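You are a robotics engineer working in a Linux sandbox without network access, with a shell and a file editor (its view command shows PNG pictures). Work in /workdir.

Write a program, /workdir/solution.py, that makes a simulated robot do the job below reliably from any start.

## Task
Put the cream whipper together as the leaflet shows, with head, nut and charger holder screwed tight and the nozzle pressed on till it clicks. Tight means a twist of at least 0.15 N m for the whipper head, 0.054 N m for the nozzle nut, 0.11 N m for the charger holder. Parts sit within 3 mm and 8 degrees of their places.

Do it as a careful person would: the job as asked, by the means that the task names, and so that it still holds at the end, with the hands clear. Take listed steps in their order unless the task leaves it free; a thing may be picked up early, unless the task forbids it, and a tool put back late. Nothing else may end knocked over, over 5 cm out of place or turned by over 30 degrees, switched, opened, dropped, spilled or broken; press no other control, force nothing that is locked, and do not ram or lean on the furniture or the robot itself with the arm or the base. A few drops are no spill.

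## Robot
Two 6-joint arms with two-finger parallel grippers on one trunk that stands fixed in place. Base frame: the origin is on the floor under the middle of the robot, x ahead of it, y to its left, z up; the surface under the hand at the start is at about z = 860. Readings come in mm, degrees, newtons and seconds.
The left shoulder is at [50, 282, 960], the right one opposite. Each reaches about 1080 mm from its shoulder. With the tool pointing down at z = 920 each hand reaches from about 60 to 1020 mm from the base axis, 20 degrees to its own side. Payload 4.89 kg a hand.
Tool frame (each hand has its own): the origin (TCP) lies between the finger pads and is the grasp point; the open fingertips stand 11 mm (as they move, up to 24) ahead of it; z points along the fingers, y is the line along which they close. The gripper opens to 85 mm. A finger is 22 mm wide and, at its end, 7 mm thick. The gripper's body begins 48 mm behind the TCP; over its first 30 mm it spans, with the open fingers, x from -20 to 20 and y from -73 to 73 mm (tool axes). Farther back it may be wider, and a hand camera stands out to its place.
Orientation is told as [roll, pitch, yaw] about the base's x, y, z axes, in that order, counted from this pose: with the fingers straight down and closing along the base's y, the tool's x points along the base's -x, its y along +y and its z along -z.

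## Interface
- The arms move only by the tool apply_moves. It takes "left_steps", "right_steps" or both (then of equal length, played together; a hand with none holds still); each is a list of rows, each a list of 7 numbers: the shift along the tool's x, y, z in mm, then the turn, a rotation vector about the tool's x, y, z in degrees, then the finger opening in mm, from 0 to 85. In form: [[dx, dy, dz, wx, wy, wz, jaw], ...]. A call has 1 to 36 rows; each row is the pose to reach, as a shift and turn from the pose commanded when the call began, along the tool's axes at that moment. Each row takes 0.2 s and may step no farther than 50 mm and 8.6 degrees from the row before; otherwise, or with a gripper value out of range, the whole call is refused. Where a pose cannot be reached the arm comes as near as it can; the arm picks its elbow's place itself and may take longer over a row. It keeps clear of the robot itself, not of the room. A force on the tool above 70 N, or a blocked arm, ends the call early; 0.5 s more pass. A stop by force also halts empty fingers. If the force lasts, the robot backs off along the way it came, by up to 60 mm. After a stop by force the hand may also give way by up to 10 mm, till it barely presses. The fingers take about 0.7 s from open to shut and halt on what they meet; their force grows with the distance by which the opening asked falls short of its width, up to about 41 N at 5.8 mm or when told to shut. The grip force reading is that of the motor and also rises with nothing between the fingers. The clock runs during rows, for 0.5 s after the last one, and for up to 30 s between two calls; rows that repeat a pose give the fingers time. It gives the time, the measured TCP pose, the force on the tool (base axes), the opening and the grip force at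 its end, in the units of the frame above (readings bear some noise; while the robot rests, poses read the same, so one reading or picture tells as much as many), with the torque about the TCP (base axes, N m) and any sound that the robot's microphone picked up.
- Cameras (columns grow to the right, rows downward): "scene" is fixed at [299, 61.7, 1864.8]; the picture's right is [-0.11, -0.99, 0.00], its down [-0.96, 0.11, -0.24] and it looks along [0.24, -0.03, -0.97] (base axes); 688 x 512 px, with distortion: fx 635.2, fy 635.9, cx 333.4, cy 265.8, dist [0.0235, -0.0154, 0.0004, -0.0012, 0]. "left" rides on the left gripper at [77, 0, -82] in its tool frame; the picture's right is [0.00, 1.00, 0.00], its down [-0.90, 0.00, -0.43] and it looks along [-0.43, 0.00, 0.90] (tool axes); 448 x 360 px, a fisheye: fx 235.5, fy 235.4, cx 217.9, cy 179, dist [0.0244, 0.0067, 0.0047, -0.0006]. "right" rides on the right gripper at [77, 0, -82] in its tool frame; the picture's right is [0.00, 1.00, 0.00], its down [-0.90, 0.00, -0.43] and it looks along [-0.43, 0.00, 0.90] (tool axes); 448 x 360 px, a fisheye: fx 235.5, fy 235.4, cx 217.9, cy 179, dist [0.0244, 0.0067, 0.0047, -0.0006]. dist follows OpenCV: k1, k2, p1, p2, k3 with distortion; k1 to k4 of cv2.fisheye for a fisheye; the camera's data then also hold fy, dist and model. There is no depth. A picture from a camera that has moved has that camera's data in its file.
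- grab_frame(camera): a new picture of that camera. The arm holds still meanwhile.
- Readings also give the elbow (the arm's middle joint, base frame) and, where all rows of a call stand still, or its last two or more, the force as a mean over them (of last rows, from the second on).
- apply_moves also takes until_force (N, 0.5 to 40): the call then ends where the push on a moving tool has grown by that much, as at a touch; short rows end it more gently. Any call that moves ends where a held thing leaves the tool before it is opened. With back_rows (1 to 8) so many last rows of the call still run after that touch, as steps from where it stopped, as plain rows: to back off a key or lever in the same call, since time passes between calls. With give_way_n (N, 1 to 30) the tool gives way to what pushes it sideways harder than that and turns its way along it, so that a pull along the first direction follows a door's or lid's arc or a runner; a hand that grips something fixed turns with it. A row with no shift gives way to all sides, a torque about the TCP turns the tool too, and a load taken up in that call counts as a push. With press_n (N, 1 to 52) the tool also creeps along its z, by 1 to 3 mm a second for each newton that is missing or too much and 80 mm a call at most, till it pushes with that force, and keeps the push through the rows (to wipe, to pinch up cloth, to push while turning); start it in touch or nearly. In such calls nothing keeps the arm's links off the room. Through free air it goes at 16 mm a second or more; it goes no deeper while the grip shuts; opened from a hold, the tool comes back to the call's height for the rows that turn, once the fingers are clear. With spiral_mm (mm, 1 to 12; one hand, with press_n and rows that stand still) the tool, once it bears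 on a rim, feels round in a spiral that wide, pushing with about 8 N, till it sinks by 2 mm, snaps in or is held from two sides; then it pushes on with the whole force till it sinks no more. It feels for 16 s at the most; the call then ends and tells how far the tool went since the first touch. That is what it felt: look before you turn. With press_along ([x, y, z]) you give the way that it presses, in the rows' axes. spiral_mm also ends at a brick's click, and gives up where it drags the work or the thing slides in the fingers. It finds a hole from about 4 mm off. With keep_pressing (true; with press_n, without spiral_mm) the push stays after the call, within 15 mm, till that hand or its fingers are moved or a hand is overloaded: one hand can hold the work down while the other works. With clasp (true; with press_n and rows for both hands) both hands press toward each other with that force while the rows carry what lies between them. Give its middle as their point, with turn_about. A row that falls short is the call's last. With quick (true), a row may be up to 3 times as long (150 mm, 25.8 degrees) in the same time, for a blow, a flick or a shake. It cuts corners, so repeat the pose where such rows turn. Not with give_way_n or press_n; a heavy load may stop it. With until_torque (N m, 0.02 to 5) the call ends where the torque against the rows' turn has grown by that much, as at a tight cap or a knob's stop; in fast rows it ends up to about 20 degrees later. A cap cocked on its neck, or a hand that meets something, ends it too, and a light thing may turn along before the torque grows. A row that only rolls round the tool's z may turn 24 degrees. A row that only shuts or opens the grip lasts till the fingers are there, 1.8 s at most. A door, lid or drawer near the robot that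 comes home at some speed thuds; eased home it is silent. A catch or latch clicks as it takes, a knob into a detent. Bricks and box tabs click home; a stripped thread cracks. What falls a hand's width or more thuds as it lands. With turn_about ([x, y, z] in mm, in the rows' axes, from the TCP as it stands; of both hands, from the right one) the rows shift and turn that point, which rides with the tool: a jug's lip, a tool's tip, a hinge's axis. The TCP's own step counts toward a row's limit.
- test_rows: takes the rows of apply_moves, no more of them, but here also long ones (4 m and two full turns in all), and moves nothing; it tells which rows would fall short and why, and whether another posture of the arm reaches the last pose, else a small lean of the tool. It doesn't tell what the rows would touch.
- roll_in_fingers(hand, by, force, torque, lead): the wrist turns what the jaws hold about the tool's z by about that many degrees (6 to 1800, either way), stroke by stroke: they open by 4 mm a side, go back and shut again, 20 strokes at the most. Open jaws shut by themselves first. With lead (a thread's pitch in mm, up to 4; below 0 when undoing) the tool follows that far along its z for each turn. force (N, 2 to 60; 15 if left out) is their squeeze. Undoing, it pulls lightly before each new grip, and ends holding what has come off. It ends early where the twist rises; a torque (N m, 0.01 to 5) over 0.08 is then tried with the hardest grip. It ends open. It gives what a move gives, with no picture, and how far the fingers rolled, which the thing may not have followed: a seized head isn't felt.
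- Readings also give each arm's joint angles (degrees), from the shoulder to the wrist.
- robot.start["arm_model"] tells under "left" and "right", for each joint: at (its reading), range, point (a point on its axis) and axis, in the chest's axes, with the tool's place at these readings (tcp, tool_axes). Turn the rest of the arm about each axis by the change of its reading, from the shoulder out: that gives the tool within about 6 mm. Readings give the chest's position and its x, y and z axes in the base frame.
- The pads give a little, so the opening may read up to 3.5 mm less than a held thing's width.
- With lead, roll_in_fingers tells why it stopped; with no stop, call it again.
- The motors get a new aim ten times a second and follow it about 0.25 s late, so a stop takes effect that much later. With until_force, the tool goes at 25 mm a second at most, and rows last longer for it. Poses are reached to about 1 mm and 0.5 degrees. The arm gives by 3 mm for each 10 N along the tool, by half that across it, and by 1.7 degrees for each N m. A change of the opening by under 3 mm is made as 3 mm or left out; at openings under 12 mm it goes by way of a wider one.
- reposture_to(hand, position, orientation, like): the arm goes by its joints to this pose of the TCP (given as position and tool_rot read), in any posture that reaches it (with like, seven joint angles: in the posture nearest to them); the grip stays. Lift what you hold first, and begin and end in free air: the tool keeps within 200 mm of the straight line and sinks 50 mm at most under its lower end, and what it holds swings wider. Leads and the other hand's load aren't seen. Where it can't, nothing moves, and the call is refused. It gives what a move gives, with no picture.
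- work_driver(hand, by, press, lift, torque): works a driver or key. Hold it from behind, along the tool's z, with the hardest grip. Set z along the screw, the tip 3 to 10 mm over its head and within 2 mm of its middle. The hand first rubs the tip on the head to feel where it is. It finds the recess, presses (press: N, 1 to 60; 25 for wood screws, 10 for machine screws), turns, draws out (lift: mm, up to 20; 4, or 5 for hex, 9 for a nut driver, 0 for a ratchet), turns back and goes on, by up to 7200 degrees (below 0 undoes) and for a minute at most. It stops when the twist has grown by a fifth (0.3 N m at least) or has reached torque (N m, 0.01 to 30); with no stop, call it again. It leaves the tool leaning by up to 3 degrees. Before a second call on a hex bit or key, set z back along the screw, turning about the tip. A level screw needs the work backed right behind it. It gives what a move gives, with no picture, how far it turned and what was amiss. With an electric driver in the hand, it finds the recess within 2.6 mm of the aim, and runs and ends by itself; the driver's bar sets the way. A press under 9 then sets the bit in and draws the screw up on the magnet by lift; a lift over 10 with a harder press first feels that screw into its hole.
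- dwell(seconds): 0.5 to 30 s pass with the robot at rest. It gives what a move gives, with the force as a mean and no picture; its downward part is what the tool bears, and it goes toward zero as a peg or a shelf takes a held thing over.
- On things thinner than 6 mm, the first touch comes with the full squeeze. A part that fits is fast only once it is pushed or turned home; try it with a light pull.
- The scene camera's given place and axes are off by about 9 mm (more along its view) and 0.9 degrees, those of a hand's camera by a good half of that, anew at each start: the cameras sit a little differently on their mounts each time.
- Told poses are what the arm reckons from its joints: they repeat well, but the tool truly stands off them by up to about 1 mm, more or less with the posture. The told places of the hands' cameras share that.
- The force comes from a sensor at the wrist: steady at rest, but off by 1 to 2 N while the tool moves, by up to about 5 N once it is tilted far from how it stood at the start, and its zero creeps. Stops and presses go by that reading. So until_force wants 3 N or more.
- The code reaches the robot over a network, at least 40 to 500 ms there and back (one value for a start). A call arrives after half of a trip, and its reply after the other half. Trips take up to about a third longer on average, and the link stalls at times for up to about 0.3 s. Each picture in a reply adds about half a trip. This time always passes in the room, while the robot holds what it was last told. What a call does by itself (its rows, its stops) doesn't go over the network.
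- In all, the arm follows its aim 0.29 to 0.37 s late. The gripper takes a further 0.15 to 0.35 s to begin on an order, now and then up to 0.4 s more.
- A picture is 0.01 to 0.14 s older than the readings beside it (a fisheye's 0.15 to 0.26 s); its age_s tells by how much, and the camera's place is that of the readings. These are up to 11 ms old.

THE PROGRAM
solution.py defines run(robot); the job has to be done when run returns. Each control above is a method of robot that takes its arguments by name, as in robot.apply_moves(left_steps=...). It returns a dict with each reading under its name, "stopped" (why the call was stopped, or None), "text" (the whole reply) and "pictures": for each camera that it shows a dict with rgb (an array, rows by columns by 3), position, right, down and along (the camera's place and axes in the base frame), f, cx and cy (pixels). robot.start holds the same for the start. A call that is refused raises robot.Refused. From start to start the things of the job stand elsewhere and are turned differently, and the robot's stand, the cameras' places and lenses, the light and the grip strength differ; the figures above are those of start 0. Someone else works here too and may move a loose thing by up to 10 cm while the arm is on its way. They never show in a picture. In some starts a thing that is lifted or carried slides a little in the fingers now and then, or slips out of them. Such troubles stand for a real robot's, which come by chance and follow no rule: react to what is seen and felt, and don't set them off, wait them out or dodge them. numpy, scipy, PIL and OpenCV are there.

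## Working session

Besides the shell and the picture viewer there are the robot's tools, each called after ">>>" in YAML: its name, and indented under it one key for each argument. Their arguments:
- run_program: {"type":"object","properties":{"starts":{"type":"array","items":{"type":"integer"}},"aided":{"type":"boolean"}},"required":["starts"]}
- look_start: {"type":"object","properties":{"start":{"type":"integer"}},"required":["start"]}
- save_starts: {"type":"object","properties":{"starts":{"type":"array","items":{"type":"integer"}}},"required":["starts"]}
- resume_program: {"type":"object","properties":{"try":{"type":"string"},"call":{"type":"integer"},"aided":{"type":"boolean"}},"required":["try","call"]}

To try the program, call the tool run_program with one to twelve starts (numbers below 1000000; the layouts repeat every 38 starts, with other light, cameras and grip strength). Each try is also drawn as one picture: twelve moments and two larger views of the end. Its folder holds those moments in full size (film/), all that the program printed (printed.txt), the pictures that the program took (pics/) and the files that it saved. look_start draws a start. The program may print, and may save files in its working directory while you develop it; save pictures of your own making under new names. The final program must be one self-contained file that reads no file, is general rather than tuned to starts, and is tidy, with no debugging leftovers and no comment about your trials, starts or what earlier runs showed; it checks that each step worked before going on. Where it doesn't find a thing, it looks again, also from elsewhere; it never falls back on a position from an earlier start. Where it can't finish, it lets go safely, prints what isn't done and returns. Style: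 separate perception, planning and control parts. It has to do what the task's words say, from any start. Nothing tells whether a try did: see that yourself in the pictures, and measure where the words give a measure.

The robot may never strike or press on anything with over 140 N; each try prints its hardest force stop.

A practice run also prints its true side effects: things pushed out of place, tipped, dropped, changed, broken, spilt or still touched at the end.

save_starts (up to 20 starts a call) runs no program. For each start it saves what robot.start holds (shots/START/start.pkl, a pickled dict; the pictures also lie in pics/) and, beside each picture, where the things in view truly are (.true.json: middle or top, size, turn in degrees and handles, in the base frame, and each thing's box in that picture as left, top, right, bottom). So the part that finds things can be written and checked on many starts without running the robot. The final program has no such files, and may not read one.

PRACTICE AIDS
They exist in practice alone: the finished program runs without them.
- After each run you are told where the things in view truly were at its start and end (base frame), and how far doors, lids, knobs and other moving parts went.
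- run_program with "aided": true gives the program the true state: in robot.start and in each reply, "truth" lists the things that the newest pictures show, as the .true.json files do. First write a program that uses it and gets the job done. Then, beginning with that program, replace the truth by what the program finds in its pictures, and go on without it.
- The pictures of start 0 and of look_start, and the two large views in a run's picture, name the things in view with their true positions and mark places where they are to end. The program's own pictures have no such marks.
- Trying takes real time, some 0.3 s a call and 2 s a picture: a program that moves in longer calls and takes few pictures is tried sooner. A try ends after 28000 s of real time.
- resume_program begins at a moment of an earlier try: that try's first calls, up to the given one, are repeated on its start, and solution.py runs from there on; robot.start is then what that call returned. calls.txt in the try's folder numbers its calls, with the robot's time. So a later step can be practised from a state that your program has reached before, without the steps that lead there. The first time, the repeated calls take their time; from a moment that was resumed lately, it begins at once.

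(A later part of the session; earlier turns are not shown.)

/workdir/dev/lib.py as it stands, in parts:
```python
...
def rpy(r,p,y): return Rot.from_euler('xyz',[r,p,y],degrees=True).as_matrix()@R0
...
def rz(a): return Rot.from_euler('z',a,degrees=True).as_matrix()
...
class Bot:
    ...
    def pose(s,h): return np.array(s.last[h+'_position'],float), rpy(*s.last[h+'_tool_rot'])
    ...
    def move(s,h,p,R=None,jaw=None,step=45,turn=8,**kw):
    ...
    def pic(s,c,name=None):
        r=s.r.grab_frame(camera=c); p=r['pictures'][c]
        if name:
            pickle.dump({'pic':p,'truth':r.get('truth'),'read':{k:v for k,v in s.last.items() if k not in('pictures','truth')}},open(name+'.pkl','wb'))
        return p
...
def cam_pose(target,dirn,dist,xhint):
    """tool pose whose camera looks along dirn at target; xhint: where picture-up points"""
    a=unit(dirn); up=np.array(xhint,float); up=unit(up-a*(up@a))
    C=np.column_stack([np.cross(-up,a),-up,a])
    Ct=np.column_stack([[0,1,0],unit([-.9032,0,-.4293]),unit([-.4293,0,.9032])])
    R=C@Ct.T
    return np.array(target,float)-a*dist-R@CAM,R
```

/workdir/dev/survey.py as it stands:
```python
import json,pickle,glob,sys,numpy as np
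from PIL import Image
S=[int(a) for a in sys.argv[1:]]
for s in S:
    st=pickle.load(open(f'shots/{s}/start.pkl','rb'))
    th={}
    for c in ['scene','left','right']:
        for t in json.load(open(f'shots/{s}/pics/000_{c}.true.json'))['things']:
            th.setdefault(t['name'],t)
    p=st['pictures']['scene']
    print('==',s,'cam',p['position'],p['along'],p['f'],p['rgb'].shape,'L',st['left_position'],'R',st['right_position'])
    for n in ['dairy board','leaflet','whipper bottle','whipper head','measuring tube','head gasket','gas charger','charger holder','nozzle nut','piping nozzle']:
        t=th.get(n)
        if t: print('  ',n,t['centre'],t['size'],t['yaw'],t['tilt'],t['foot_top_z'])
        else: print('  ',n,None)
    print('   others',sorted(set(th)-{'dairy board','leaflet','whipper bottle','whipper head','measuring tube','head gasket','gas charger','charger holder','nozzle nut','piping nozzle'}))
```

>>> run_program:
  starts: [0]
  aided: true

```text
start 0: the program ran to its end; ended at 20 s after 21 calls; force stops 0; side effects: none; picture: runs/003_start0/film.png
truly, at the start (base frame, mm): whipper bottle middle [648.0, -42.0, 939.0], turned -42.0 degrees; measuring tube middle [496.0, -57.0, 898.0], turned -6.0 degrees; head gasket middle [586.0, 216.0, 892.0], turned -101.0 degrees; gas charger middle [545.0, -138.0, 904.0], turned -82.0 degrees; whipper head middle [635.0, 119.0, 894.0], turned 113.0 degrees; nozzle nut middle [454.0, -238.0, 881.0], turned 27.0 degrees; piping nozzle middle [469.0, -198.0, 880.0], turned 129.0 degrees; charger holder middle [636.0, -244.0, 886.0], turned -3.0 degrees; walnut middle [716.0, -358.0, 879.0], turned 132.0 degrees; walnut middle [712.0, -397.0, 880.0], turned 86.0 degrees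; dairy board middle [594.0, -9.0, 875.0], turned -101.0 degrees; walnut middle [707.0, -436.0, 880.0], turned 101.0 degrees; walnut middle [767.0, -363.0, 880.0], turned 111.0 degrees
truly, at the end (base frame, mm): whipper bottle middle [648.0, -42.0, 939.0], turned -42.0 degrees; measuring tube middle [496.0, -57.0, 898.0], turned -6.0 degrees; head gasket middle [586.0, 216.0, 892.0], turned -101.0 degrees; gas charger middle [545.0, -138.0, 904.0], turned -82.0 degrees; whipper head middle [635.0, 119.0, 894.0], turned 113.0 degrees; nozzle nut middle [454.0, -238.0, 881.0], turned 27.0 degrees; piping nozzle middle [469.0, -198.0, 880.0], turned 129.0 degrees; charger holder middle [636.0, -244.0, 886.0], turned -3.0 degrees; leaflet middle [834.0, -70.0, 993.0], turned -101.0 degrees; juice glass middle [835.0, 205.0, 903.0], turned 79.0 degrees; dairy board middle [594.0, -9.0, 875.0], turned -101.0 degrees; orange half middle [949.0, 188.0, 892.0], turned 79.0 degrees; juice glass middle [854.0, 303.0, 903.0], turned 79.0 degrees; breakfast board middle [963.0, 260.0, 867.0], turned 79.0 degrees; orange half middle [965.0, 271.0, 892.0], turned 79.0 degrees; orange half middle [981.0, 355.0, 892.0], turned 79.0 degrees
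truly, parts that move: nutcracker lever turns from 0 (shut) to 62 (open) degrees: -0 at the start, -0 to -0 on the way, -0 at the end
['stopped', 'text', 'clock', 'left_position', 'left_tool_rot', 'left_ft_force', 'left_ft_torque', 'left_grip_width', 'left_grasp_force', 'left_joint angles', 'left_elbow', 'right_position', 'right_tool_rot', 'right_ft_force', 'right_ft_torque', 'right_grip_width', 'right_grasp_force', 'right_joint angles', 'right_elbow', 'chest position', 'chest axes', 'truth', 'pictures', 'arm_model']
 t 4.1 right [823.8, -206.6, 1105.7] [-0.2, -29.0, -10.9] F [-0.2, 1.0, -0.8] T [-0.16, -0.08, -0.09] w 85.1 0.1 stop None
 t 5.6 right [842.5, -108.0, 1106.4] [-0.2, -29.6, -10.9] F [-1.1, 1.3, 0.3] T [-0.15, -0.13, -0.09] w 85.1 0.0 stop None
 t 7.2 right [861.5, -10.4, 1106.1] [0.4, -29.5, -11.2] F [-0.9, 1.2, 0.3] T [-0.14, -0.11, -0.07] w 85.1 0.0 stop None
  move right err [ -7.2 -33.3  -0.6] 0.3 None
 t 8.7 right [873.7, 54.7, 1105.3] [0.1, -29.6, -10.9] F [0.2, 1.1, 1.2] T [-0.13, 0.1, -0.1] w 85.1 0.0 stop None
 t 10.3 right [829.4, 98.0, 1033.2] [0.0, -29.4, -11.0] F [0.3, 1.0, 0.3] T [-0.12, 0.05, -0.08] w 85.1 0.0 stop None
 t 12.0 right [810.5, -0.5, 1031.8] [0.1, -29.3, -11.0] F [0.4, 2.0, 0.3] T [-0.24, 0.07, -0.15] w 85.1 0.0 stop None
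 t 13.5 right [791.6, -97.5, 1031.8] [0.2, -29.3, -11.0] F [-0.2, 2.3, 0.2] T [-0.28, 0.0, -0.17] w 85.1 0.1 stop None
 t 15.1 right [772.9, -197.5, 1033.2] [0.2, -29.3, -11.0] F [-0.3, 1.3, -0.2] T [-0.17, -0.05, -0.1] w 85.1 0.0 stop None
 t 16.6 right [732.7, -137.1, 1013.6] [-0.5, -11.7, -11.2] F [0.0, 0.8, -0.1] T [-0.13, 0.01, -0.02] w 85.1 0.1 stop None
 t 19.4 right [772.2, 58.2, 1015.0] [0.2, -11.9, -10.9] F [-0.8, 0.4, -0.2] T [-0.06, -0.11, -0.01] w 85.1 0.0 stop None
clock: 19.4
left_position: [450.0, 399.9, 1249.8]
left_tool_rot: [0.0, 0.0, 0.0]
left_ft_force: [-0.2, -0.2, -0.4]
left_ft_torque: [0.04, -0.05, -0.03]
left_grip_width: 85.1
left_grasp_force: 0.1
left_joint angles: [-17.1, -14.5, 0.0, 86.6, 72.1, 90.0, -17.1]
left_elbow: [-39.1, 382.1, 1372.1]
right_position: [772.2, 58.2, 1015.0]
right_tool_rot: [0.2, -11.9, -10.9]
right_ft_force: [-0.8, 0.4, -0.2]
right_ft_torque: [-0.06, -0.11, -0.01]
right_grip_width: 85.1
right_grasp_force: 0.0
right_joint angles: [26.9, 49.0, 0.0, 41.5, 100.1, 97.1, 37.2]
right_elbow: [343.1, -269.0, 1239.0]
right joints allow a turn about the tool's z of: [130.0, -210.0]
chest position: [-0.1, -0.0, 960.0]
chest axes: [[1.0, 0.0, 0.0], [0.0, 1.0, 0.0], [0.0, 0.0, 1.0]]
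```

```bash
cd /workdir && ls runs/003_start0 runs/003_start0/pics | head -60; cat runs/003_start0/calls.txt | head; cat > dev/mont.py <<'E'
import sys,pickle,cv2,numpy as np
# mont.py out cols scale [crop x0,y0,x1,y1] files...
out,cols,sc=sys.argv[1],int(sys.argv[2]),float(sys.argv[3]); fs=sys.argv[4:]; crop=None
if ',' in fs[0]: crop=[int(v) for v in fs[0].split(',')]; fs=fs[1:]
ims=[]
for f in fs:
    im=pickle.load(open(f,'rb'))['pic']['rgb'][:,:,::-1] if f.endswith('pkl') else cv2.imread(f)
    if crop: im=im[crop[1]:crop[3],crop[0]:crop[2]]
    im=cv2.resize(np.ascontiguousarray(im),None,fx=sc,fy=sc,interpolation=cv2.INTER_CUBIC)
    cv2.putText(im,f.split('/')[-1][:-4],(4,14),0,.5,(0,255,255),1); ims.append(im)
h=max(i.shape[0] for i in ims); w=max(i.shape[1] for i in ims)
W=np.zeros((h*((len(ims)+cols-1)//cols),w*cols,3),np.uint8)
for i,im in enumerate(ims): W[h*(i//cols):h*(i//cols)+im.shape[0],w*(i%cols):w*(i%cols)+im.shape[1]]=im
cv2.imwrite(out,W)
E
R=runs/003_start0; python3 dev/mont.py dev/a.jpg 2 3 90,60,350,280 $R/leaf3.pkl $R/leaf2.pkl $R/leaf1.pkl $R/leaf0.pkl;  python3 dev/mont.py dev/b.jpg 2 3 90,60,350,280 $R/leaf4.pkl $R/leaf5.pkl $R/leaf6.pkl $R/leaf7.pkl; python3 dev/mont.py dev/c.jpg 2 3 90,60,350,280 $R/leaf9.pkl $R/leaf8.pkl
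```

```text
runs/003_start0:
calls.txt
film
film.png
leaf0.pkl
leaf1.pkl
leaf2.pkl
leaf3.pkl
leaf4.pkl
leaf5.pkl
leaf6.pkl
leaf7.pkl
leaf8.pkl
leaf9.pkl
pics
printed.txt
solution.py

runs/003_start0/pics:
000_left.json
000_left.png
000_right.json
000_right.png
000_scene.json
000_scene.png
003_right.json
003_right.png
006_right.json
006_right.png
008_right.json
008_right.png
010_right.json
010_right.png
012_right.json
012_right.png
015_right.json
015_right.png
017_right.json
017_right.png
019_right.json
019_right.png
021_right.json
021_right.png
024_right.json
024_right.png
1 1.6 s apply_moves
2 4.1 s apply_moves
3 4.2 s grab_frame
4 5.6 s apply_moves
5 5.7 s grab_frame
6 7.2 s apply_moves
7 7.3 s grab_frame
8 8.7 s apply_moves
9 8.9 s grab_frame
10 10.3 s apply_moves
```

View /workdir/dev/a.jpg

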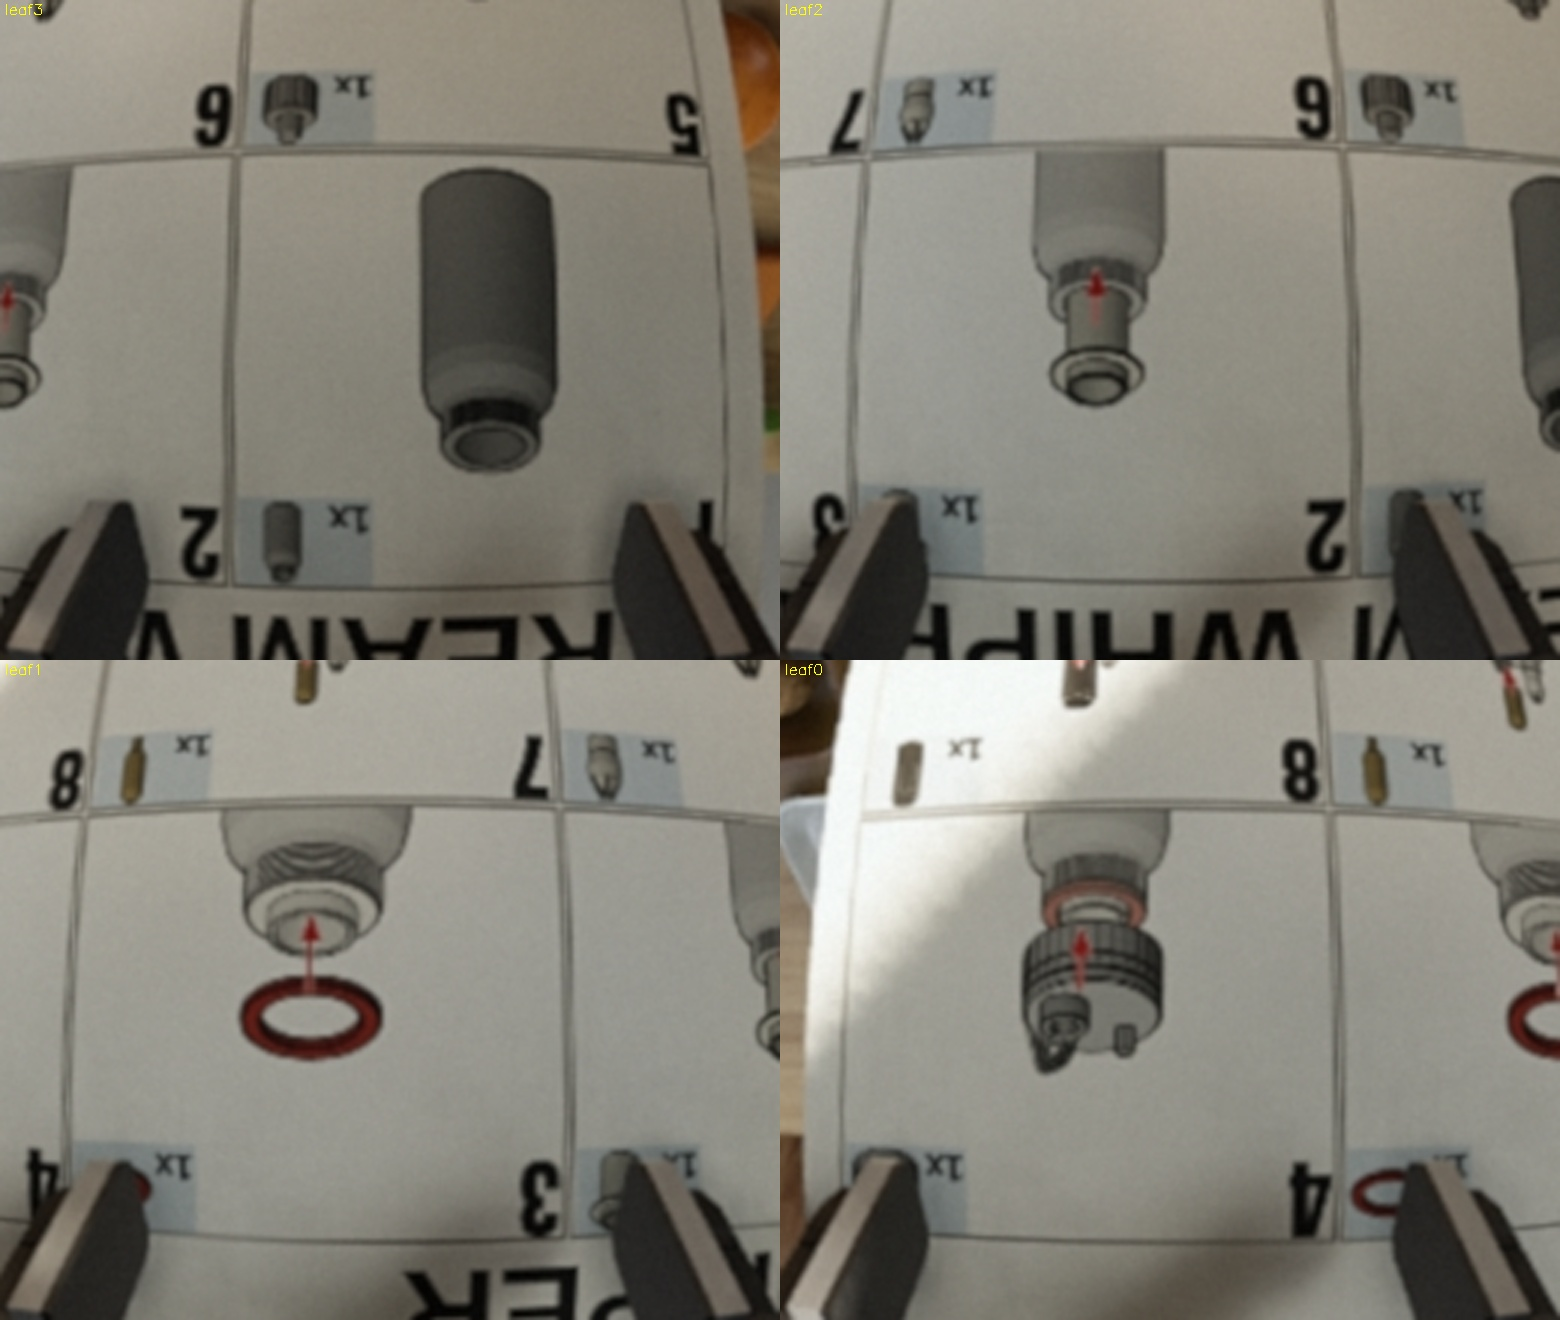

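View /workdir/dev/b.jpg

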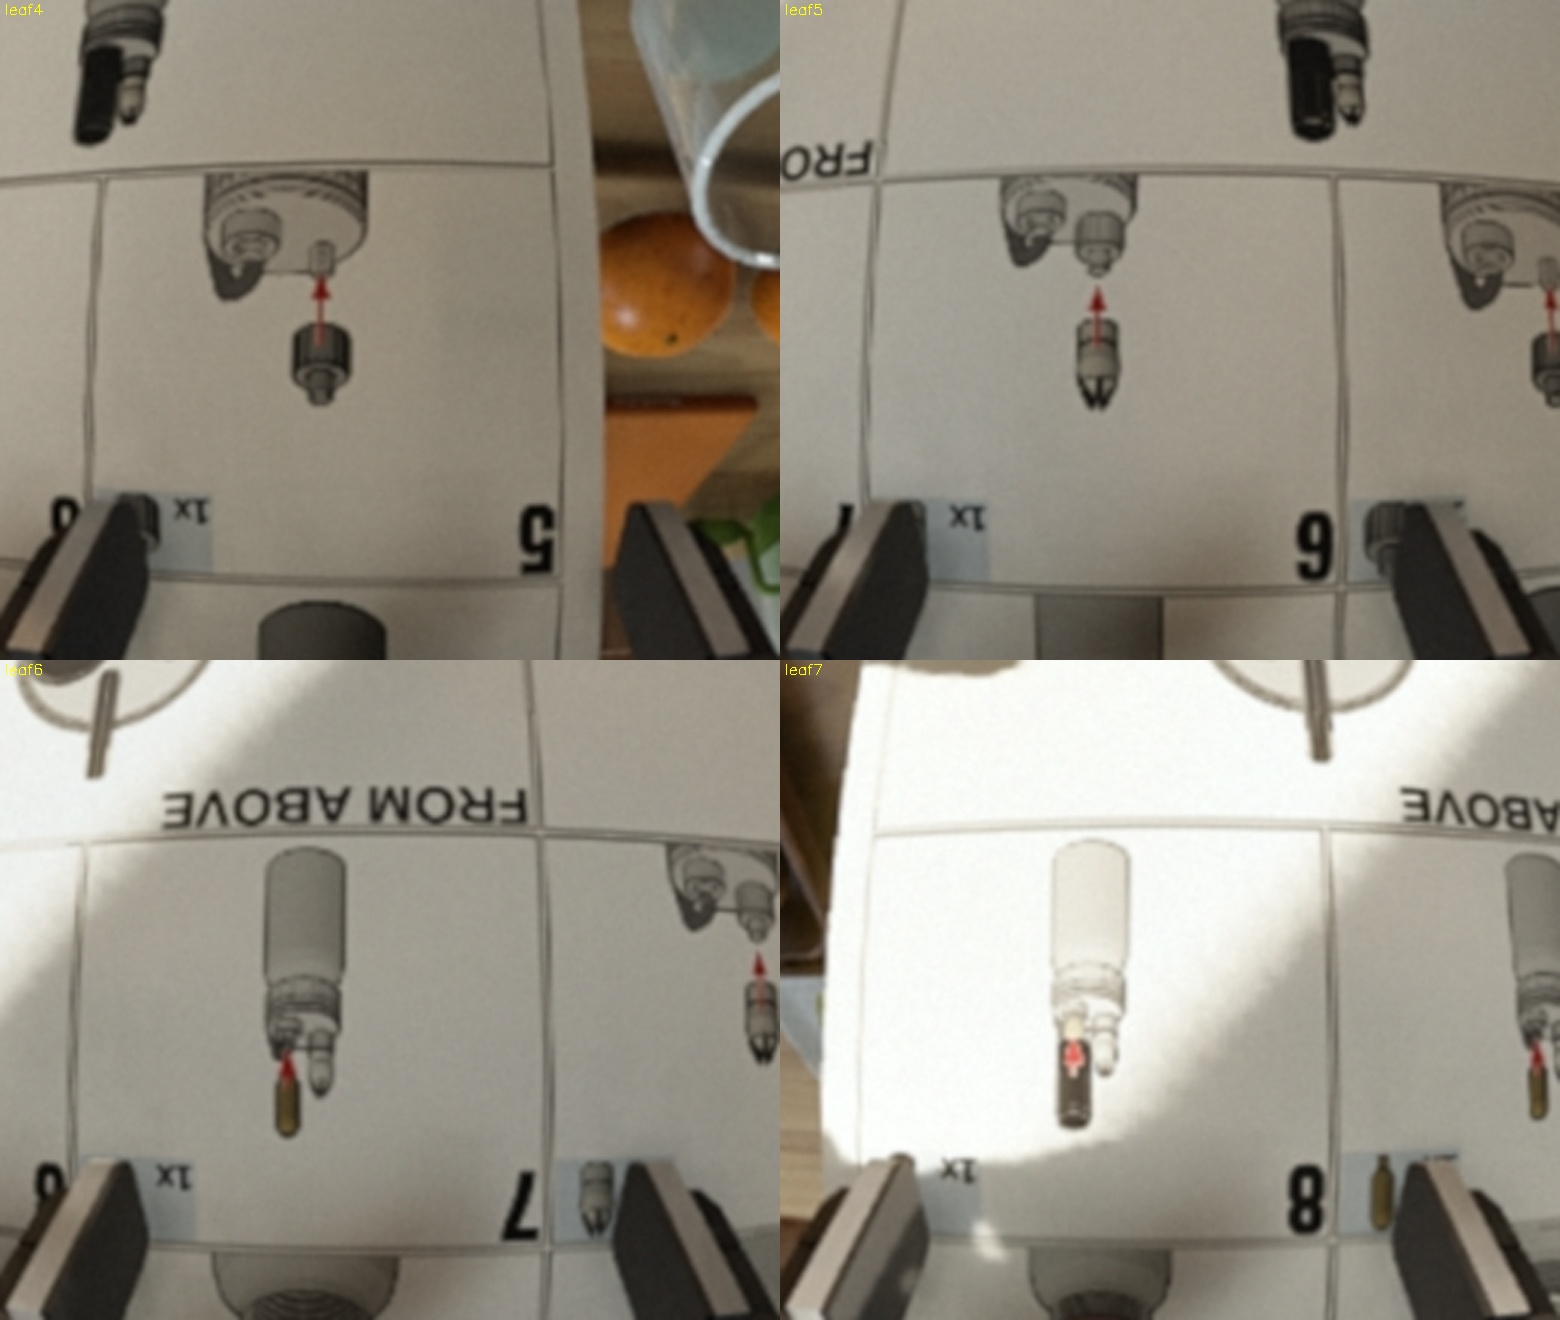

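View /workdir/dev/c.jpg

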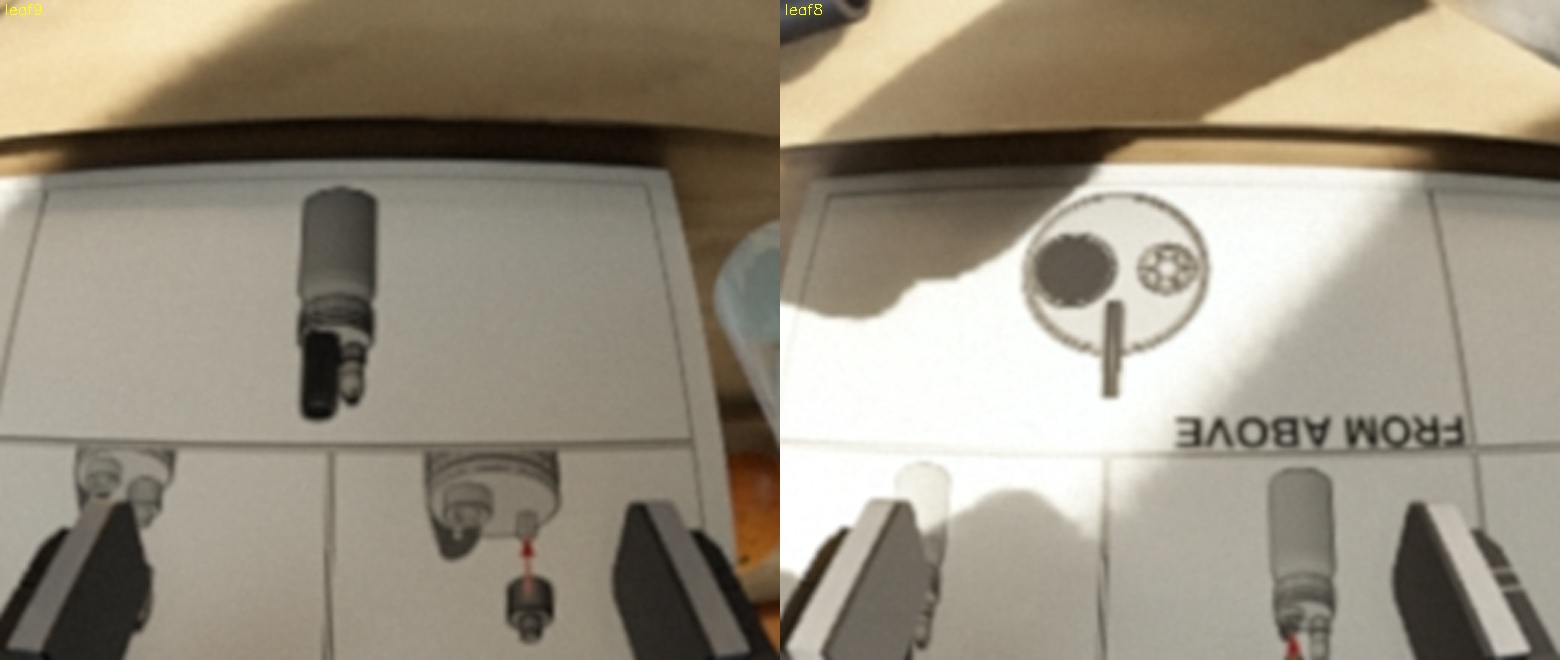

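```bash
cd /workdir && cat > solution.py <<'E'
import sys; sys.path.insert(0,'/workdir/dev')
from lib import *
def run(robot):
    b=Bot(robot)
    T={t['name']:t for t in robot.start['truth']}
    print(robot.start['truth'][:2])
    b.move('left',[450,450,1250])
    def look(h,name,c,views):
        for i,(az,el,d) in enumerate(views):
            f=rz(az)@[1,0,0]
            dirn=f*np.cos(np.radians(el))+np.array([0,0,-np.sin(np.radians(el))])
            p,R=cam_pose(c,dirn,d,-f*np.sin(np.radians(el))+np.array([0,0,-np.cos(np.radians(el))]))
            if i==0:
                q=b.pose(h)[0]; b.move(h,[q[0],q[1],1120]); b.move(h,[p[0],p[1],1120],R)
            b.move(h,p,R); b.pic(h,f'{name}{i}'); print(name,i,np.round(p))
    look('right','nut',[460,-222,881],[(0,90,150),(0,50,160),(-60,50,160),(60,50,160)])
    look('right','holder',[636,-244,886],[(0,90,160),(60,45,170),(-70,45,190)])
    look('right','ring',[600,-142,890],[(0,90,190),(60,45,190)])
    look('right','charger',[545,-138,904],[(0,35,190),(0,70,180)])
    look('right','tube',[496,-57,898],[(0,90,170),(0,35,190)])
    look('right','bottle',[648,-42,1000],[(0,90,160),(0,35,190)])
    q=b.pose('right')[0]; b.move('right',[q[0],q[1],1150]); b.move('right',[450,-400,1200],rpy(0,0,0))
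    look('left','head',[635,119,905],[(0,90,160),(0,40,180),(-50,40,180)])
    look('left','gasket',[586,216,892],[(0,90,150),(0,35,180)])
E
```

```text
(no output)
```

>>> run_program:
  starts: [0]
  aided: true

```text
start 0: the program ran to its end; ended at 85 s after 59 calls; force stops 0; side effects: none; picture: runs/004_start0/film.png
truly, at the start (base frame, mm): whipper bottle middle [648.0, -42.0, 939.0], turned -42.0 degrees; measuring tube middle [496.0, -57.0, 898.0], turned -6.0 degrees; head gasket middle [586.0, 216.0, 892.0], turned -101.0 degrees; gas charger middle [545.0, -138.0, 904.0], turned -82.0 degrees; whipper head middle [635.0, 119.0, 894.0], turned 113.0 degrees; nozzle nut middle [454.0, -238.0, 881.0], turned 27.0 degrees; piping nozzle middle [469.0, -198.0, 880.0], turned 129.0 degrees; charger holder middle [636.0, -244.0, 886.0], turned -3.0 degrees; walnut middle [716.0, -358.0, 879.0], turned 132.0 degrees; walnut middle [712.0, -397.0, 880.0], turned 86.0 degrees; dairy board middle [594.0, -9.0, 875.0], turned -101.0 degrees; walnut middle [707.0, -436.0, 880.0], turned 101.0 degrees; walnut middle [767.0, -363.0, 880.0], turned 111.0 degrees
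truly, at the end (base frame, mm): whipper bottle middle [648.0, -42.0, 939.0], turned -42.0 degrees; measuring tube middle [496.0, -57.0, 898.0], turned -6.0 degrees; head gasket middle [586.0, 216.0, 892.0], turned -101.0 degrees; gas charger middle [545.0, -138.0, 904.0], turned -82.0 degrees; whipper head middle [635.0, 119.0, 894.0], turned 113.0 degrees; nozzle nut middle [437.0, -319.0, 881.0], turned -30.0 degrees; piping nozzle middle [471.0, -197.0, 880.0], turned 42.0 degrees; charger holder middle [641.0, -244.0, 886.0], turned 1.0 degrees; dairy board middle [594.0, -9.0, 875.0], turned -101.0 degrees; juice glass middle [835.0, 205.0, 903.0], turned 79.0 degrees; juice glass middle [854.0, 303.0, 903.0], turned 79.0 degrees; raclette cheese slice middle [635.0, 581.0, 868.0]; cheese plate middle [673.0, 573.0, 864.0], turned 79.0 degrees; raclette cheese slice middle [710.0, 566.0, 868.0]; leaflet middle [834.0, -70.0, 993.0], turned -101.0 degrees; orange half middle [949.0, 188.0, 892.0], turned 79.0 degrees
truly, parts that move: fondue fork drawer slides from 0 (shut) to 361 (open) mm: 0 at the start, 0 to 0 on the way, 0 at the end
[{'name': 'whipper bottle', 'centre': [648.0, -42.0, 939.0], 'size': [62.0, 62.0, 135.0], 'yaw': -42.0, 'tilt': 0, 'foot_top_z': [872.0, 1007.0]}, {'name': 'measuring tube', 'centre': [496.0, -57.0, 898.0], 'size': [43.0, 43.0, 52.0], 'yaw': -6.0, 'tilt': 0, 'foot_top_z': [872.0, 924.0]}]
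nut 0 [ 494. -222.  924.]
nut 1 [ 452. -222.  944.]
nut 2 [ 456. -215.  944.]
nut 3 [ 456. -229.  944.]
holder 0 [ 670. -244.  939.]
holder 1 [ 626. -261.  955.]
holder 2 [ 624. -212.  969.]
ring 0 [ 634. -142.  973.]
ring 1 [ 583. -172.  973.]
charger 0 [ 497. -138.  980.]
charger 1 [ 552. -138.  984.]
tube 0 [530. -57. 961.]
tube 1 [448. -57. 974.]
  move right err [-7.6 -1.6 -0.6] 1.9 None
bottle 0 [ 682.  -42. 1053.]
bottle 1 [ 600.  -42. 1076.]
head 0 [669. 119. 958.]
head 1 [601. 119. 978.]
head 2 [613. 145. 978.]
gasket 0 [620. 216. 935.]
gasket 1 [546. 216. 962.]
```

```bash
cd /workdir && R=runs/004_start0; python3 dev/mont.py dev/a.jpg 4 2.2 120,90,330,270 $R/nut?.pkl $R/holder?.pkl $R/ring?.pkl $R/charger?.pkl; python3 dev/mont.py dev/b.jpg 3 2.5 120,90,330,270 $R/tube?.pkl $R/bottle?.pkl $R/head?.pkl $R/gasket?.pkl
python3 - <<'E'
import pickle,glob,os
fs=sorted(glob.glob('runs/004_start0/*.pkl'),key=lambda f:pickle.load(open(f,'rb'))['read']['clock'])
for f in fs:
    d=pickle.load(open(f,'rb'))
    print(os.path.basename(f),d['read']['clock'],[(t['name'][-6:],t['centre'],t['yaw']) for t in d['truth'] if t['name'] in('nozzle nut','piping nozzle','charger holder')])
E
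```

```text
nut0.pkl 6.4 [('le nut', [444.0, -286.0, 881.0], -32.0), ('nozzle', [470.0, -197.0, 880.0], 42.0), ('holder', [645.0, -244.0, 886.0], -1.0)]
nut1.pkl 8.4 [('le nut', [437.0, -319.0, 881.0], -30.0), ('nozzle', [471.0, -197.0, 880.0], 42.0), ('holder', [642.0, -244.0, 886.0], 0.0)]
nut2.pkl 10.9 [('le nut', [437.0, -319.0, 881.0], -30.0), ('nozzle', [471.0, -197.0, 880.0], 42.0), ('holder', [641.0, -244.0, 886.0], 1.0)]
nut3.pkl 15.1 [('le nut', [437.0, -319.0, 881.0], -30.0), ('nozzle', [471.0, -197.0, 880.0], 42.0), ('holder', [641.0, -244.0, 886.0], 1.0)]
holder0.pkl 21.2 [('le nut', [437.0, -319.0, 881.0], -30.0), ('nozzle', [471.0, -197.0, 880.0], 42.0), ('holder', [641.0, -244.0, 886.0], 1.0)]
holder1.pkl 24.1 [('le nut', [437.0, -319.0, 881.0], -30.0), ('nozzle', [471.0, -197.0, 880.0], 42.0), ('holder', [641.0, -244.0, 886.0], 1.0)]
holder2.pkl 28.5 [('le nut', [437.0, -319.0, 881.0], -30.0), ('nozzle', [471.0, -197.0, 880.0], 42.0), ('holder', [641.0, -244.0, 886.0], 1.0)]
ring0.pkl 34.7 [('le nut', [437.0, -319.0, 881.0], -30.0), ('nozzle', [471.0, -197.0, 880.0], 42.0), ('holder', [641.0, -244.0, 886.0], 1.0)]
ring1.pkl 37.7 [('le nut', [437.0, -319.0, 881.0], -30.0), ('nozzle', [471.0, -197.0, 880.0], 42.0), ('holder', [641.0, -244.0, 886.0], 1.0)]
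charger0.pkl 43.4 [('le nut', [437.0, -319.0, 881.0], -30.0), ('nozzle', [471.0, -197.0, 880.0], 42.0), ('holder', [641.0, -244.0, 886.0], 1.0)]
charger1.pkl 45.3 [('le nut', [437.0, -319.0, 881.0], -30.0), ('nozzle', [471.0, -197.0, 880.0], 42.0), ('holder', [641.0, -244.0, 886.0], 1.0)]
tube0.pkl 50.0 [('le nut', [437.0, -319.0, 881.0], -30.0), ('nozzle', [471.0, -197.0, 880.0], 42.0), ('holder', [641.0, -244.0, 886.0], 1.0)]
tube1.pkl 52.4 [('le nut', [437.0, -319.0, 881.0], -30.0), ('nozzle', [471.0, -197.0, 880.0], 42.0), ('holder', [641.0, -244.0, 886.0], 1.0)]
bottle0.pkl 57.8 [('le nut', [437.0, -319.0, 881.0], -30.0), ('nozzle', [471.0, -197.0, 880.0], 42.0), ('holder', [641.0, -244.0, 886.0], 1.0)]
bottle1.pkl 60.3 [('le nut', [437.0, -319.0, 881.0], -30.0), ('nozzle', [471.0, -197.0, 880.0], 42.0), ('holder', [641.0, -244.0, 886.0], 1.0)]
head0.pkl 70.8 [('le nut', [437.0, -319.0, 881.0], -30.0), ('nozzle', [471.0, -197.0, 880.0], 42.0), ('holder', [641.0, -244.0, 886.0], 1.0)]
head1.pkl 74.1 [('le nut', [437.0, -319.0, 881.0], -30.0), ('nozzle', [471.0, -197.0, 880.0], 42.0), ('holder', [641.0, -244.0, 886.0], 1.0)]
head2.pkl 76.5 [('le nut', [437.0, -319.0, 881.0], -30.0), ('nozzle', [471.0, -197.0, 880.0], 42.0), ('holder', [641.0, -244.0, 886.0], 1.0)]
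gasket0.pkl 82.8 [('le nut', [437.0, -319.0, 881.0], -30.0), ('nozzle', [471.0, -197.0, 880.0], 42.0), ('holder', [641.0, -244.0, 886.0], 1.0)]
gasket1.pkl 85.2 [('le nut', [437.0, -319.0, 881.0], -30.0), ('nozzle', [471.0, -197.0, 880.0], 42.0), ('holder', [641.0, -244.0, 886.0], 1.0)]
```

View /workdir/dev/a.jpg

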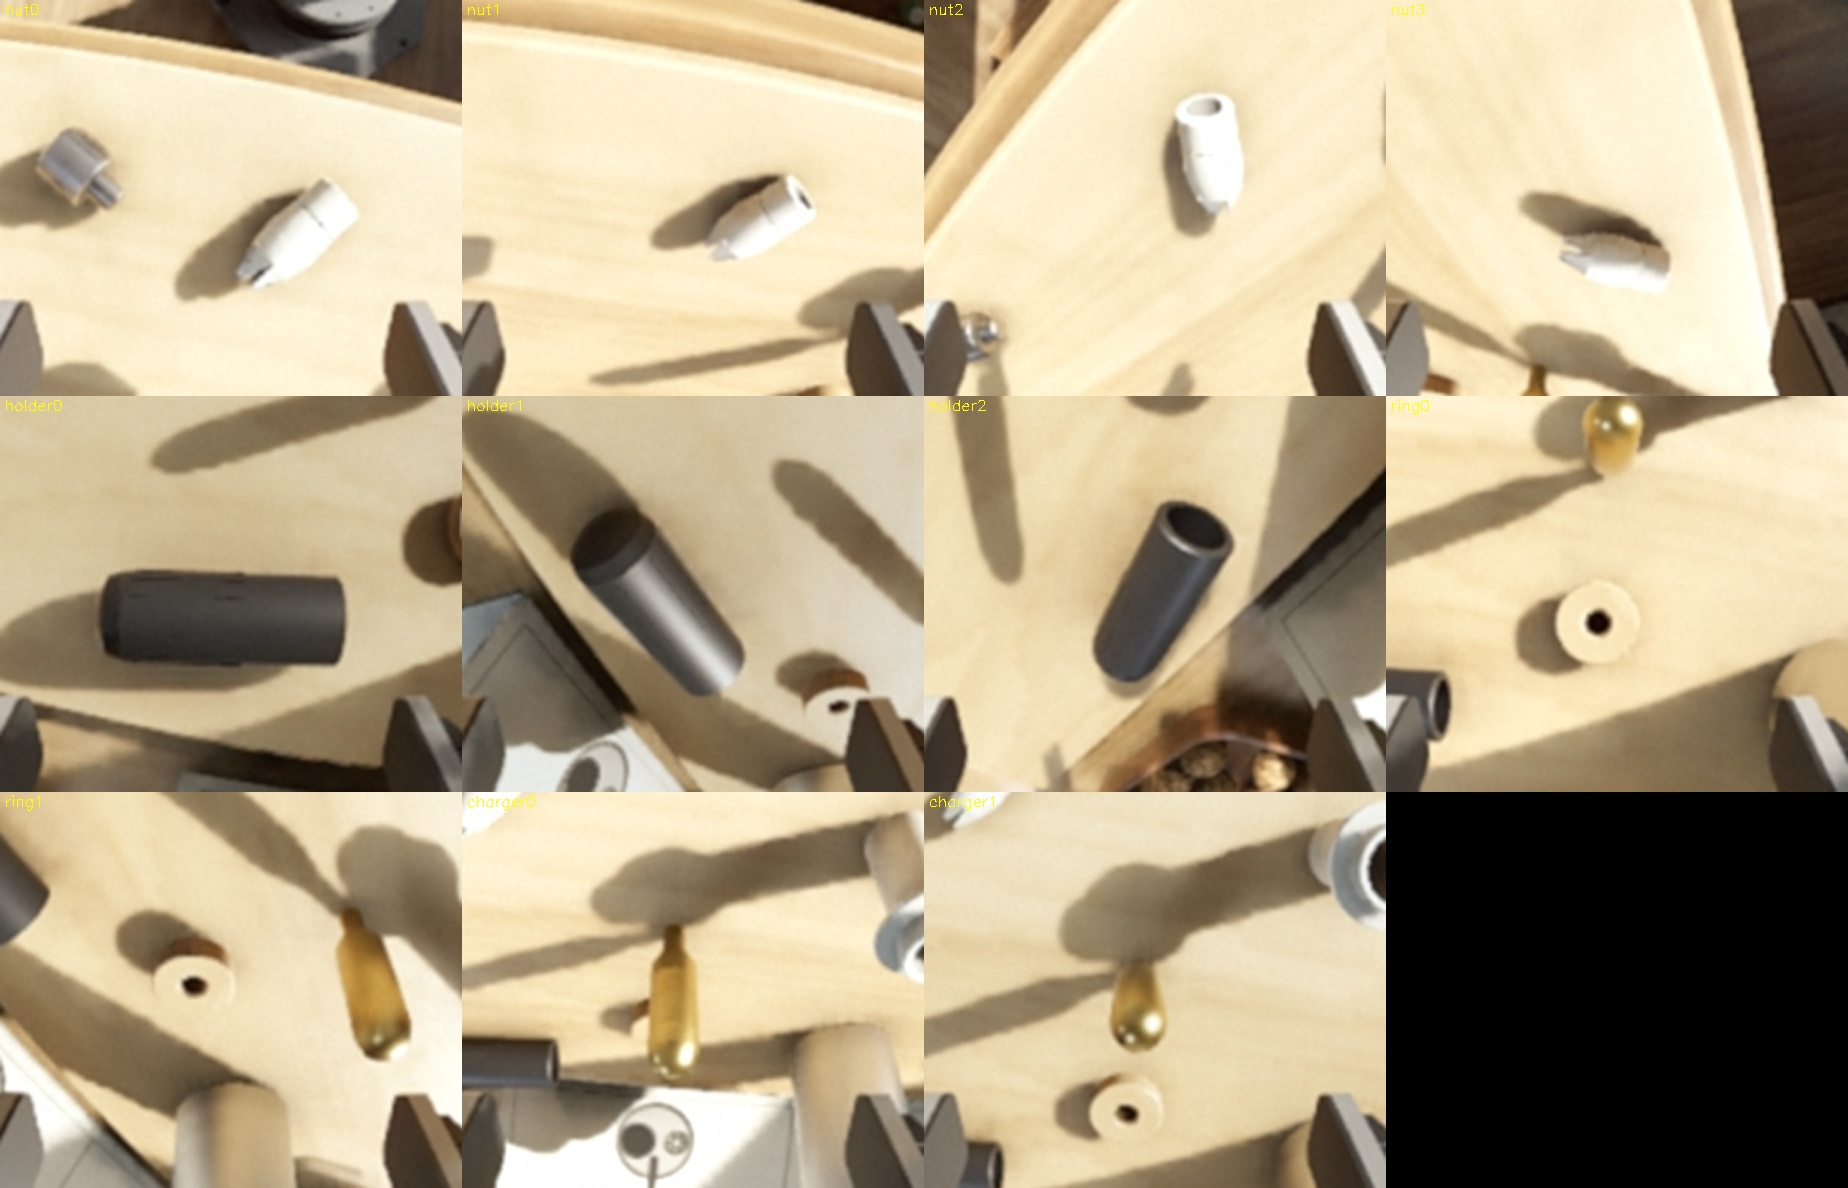

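View /workdir/dev/b.jpg

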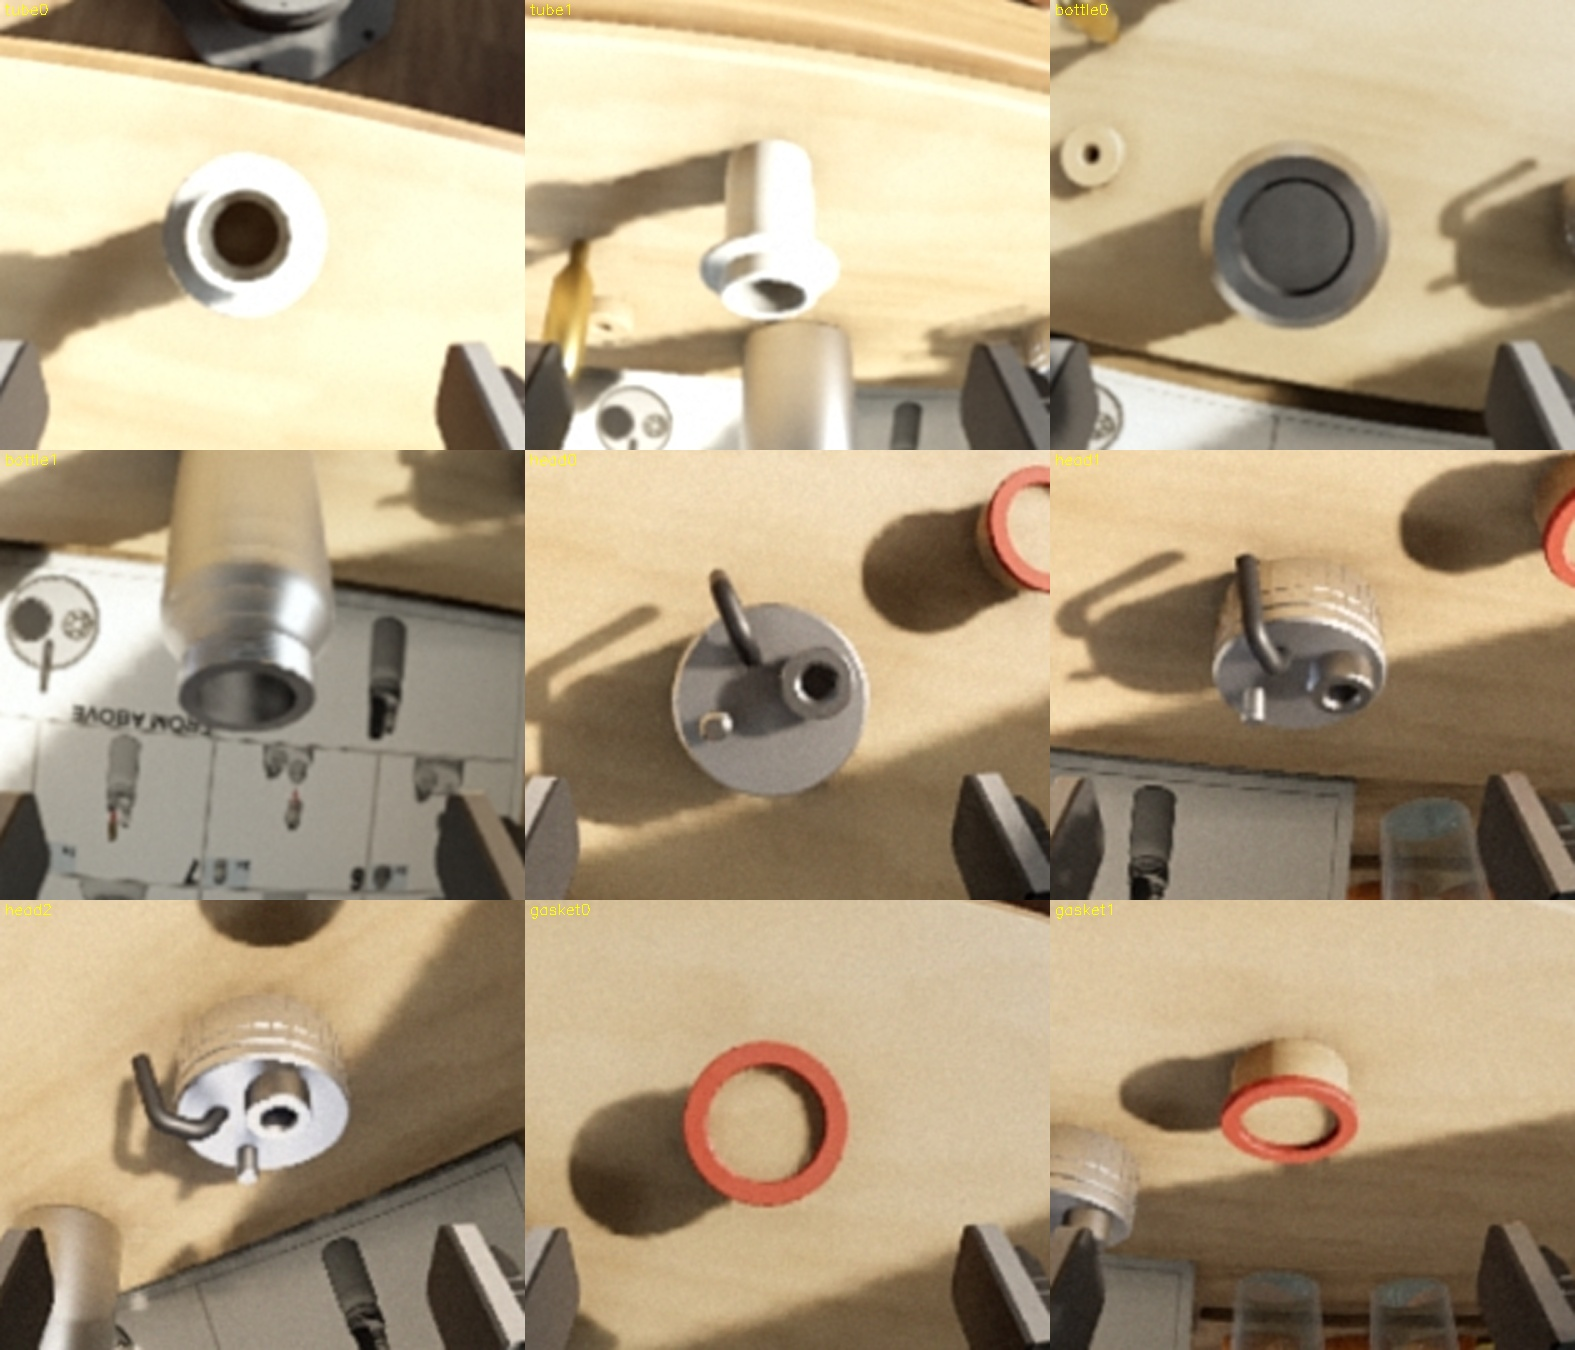

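```bash
cd /workdir; head -12 runs/004_start0/calls.txt; ls runs/004_start0/film
```

```text
1 1.7 s apply_moves
2 3.1 s apply_moves
3 4.7 s apply_moves
4 6.4 s apply_moves
5 6.6 s grab_frame
6 8.4 s apply_moves
7 8.5 s grab_frame
8 10.9 s apply_moves
9 11.1 s grab_frame
10 15.1 s apply_moves
11 15.2 s grab_frame
12 16.8 s apply_moves
00_0s.png
01_6s.png
02_21s.png
03_28s.png
04_35s.png
05_42s.png
06_52s.png
07_58s.png
08_64s.png
09_71s.png
10_83s.png
11_85s.png
```

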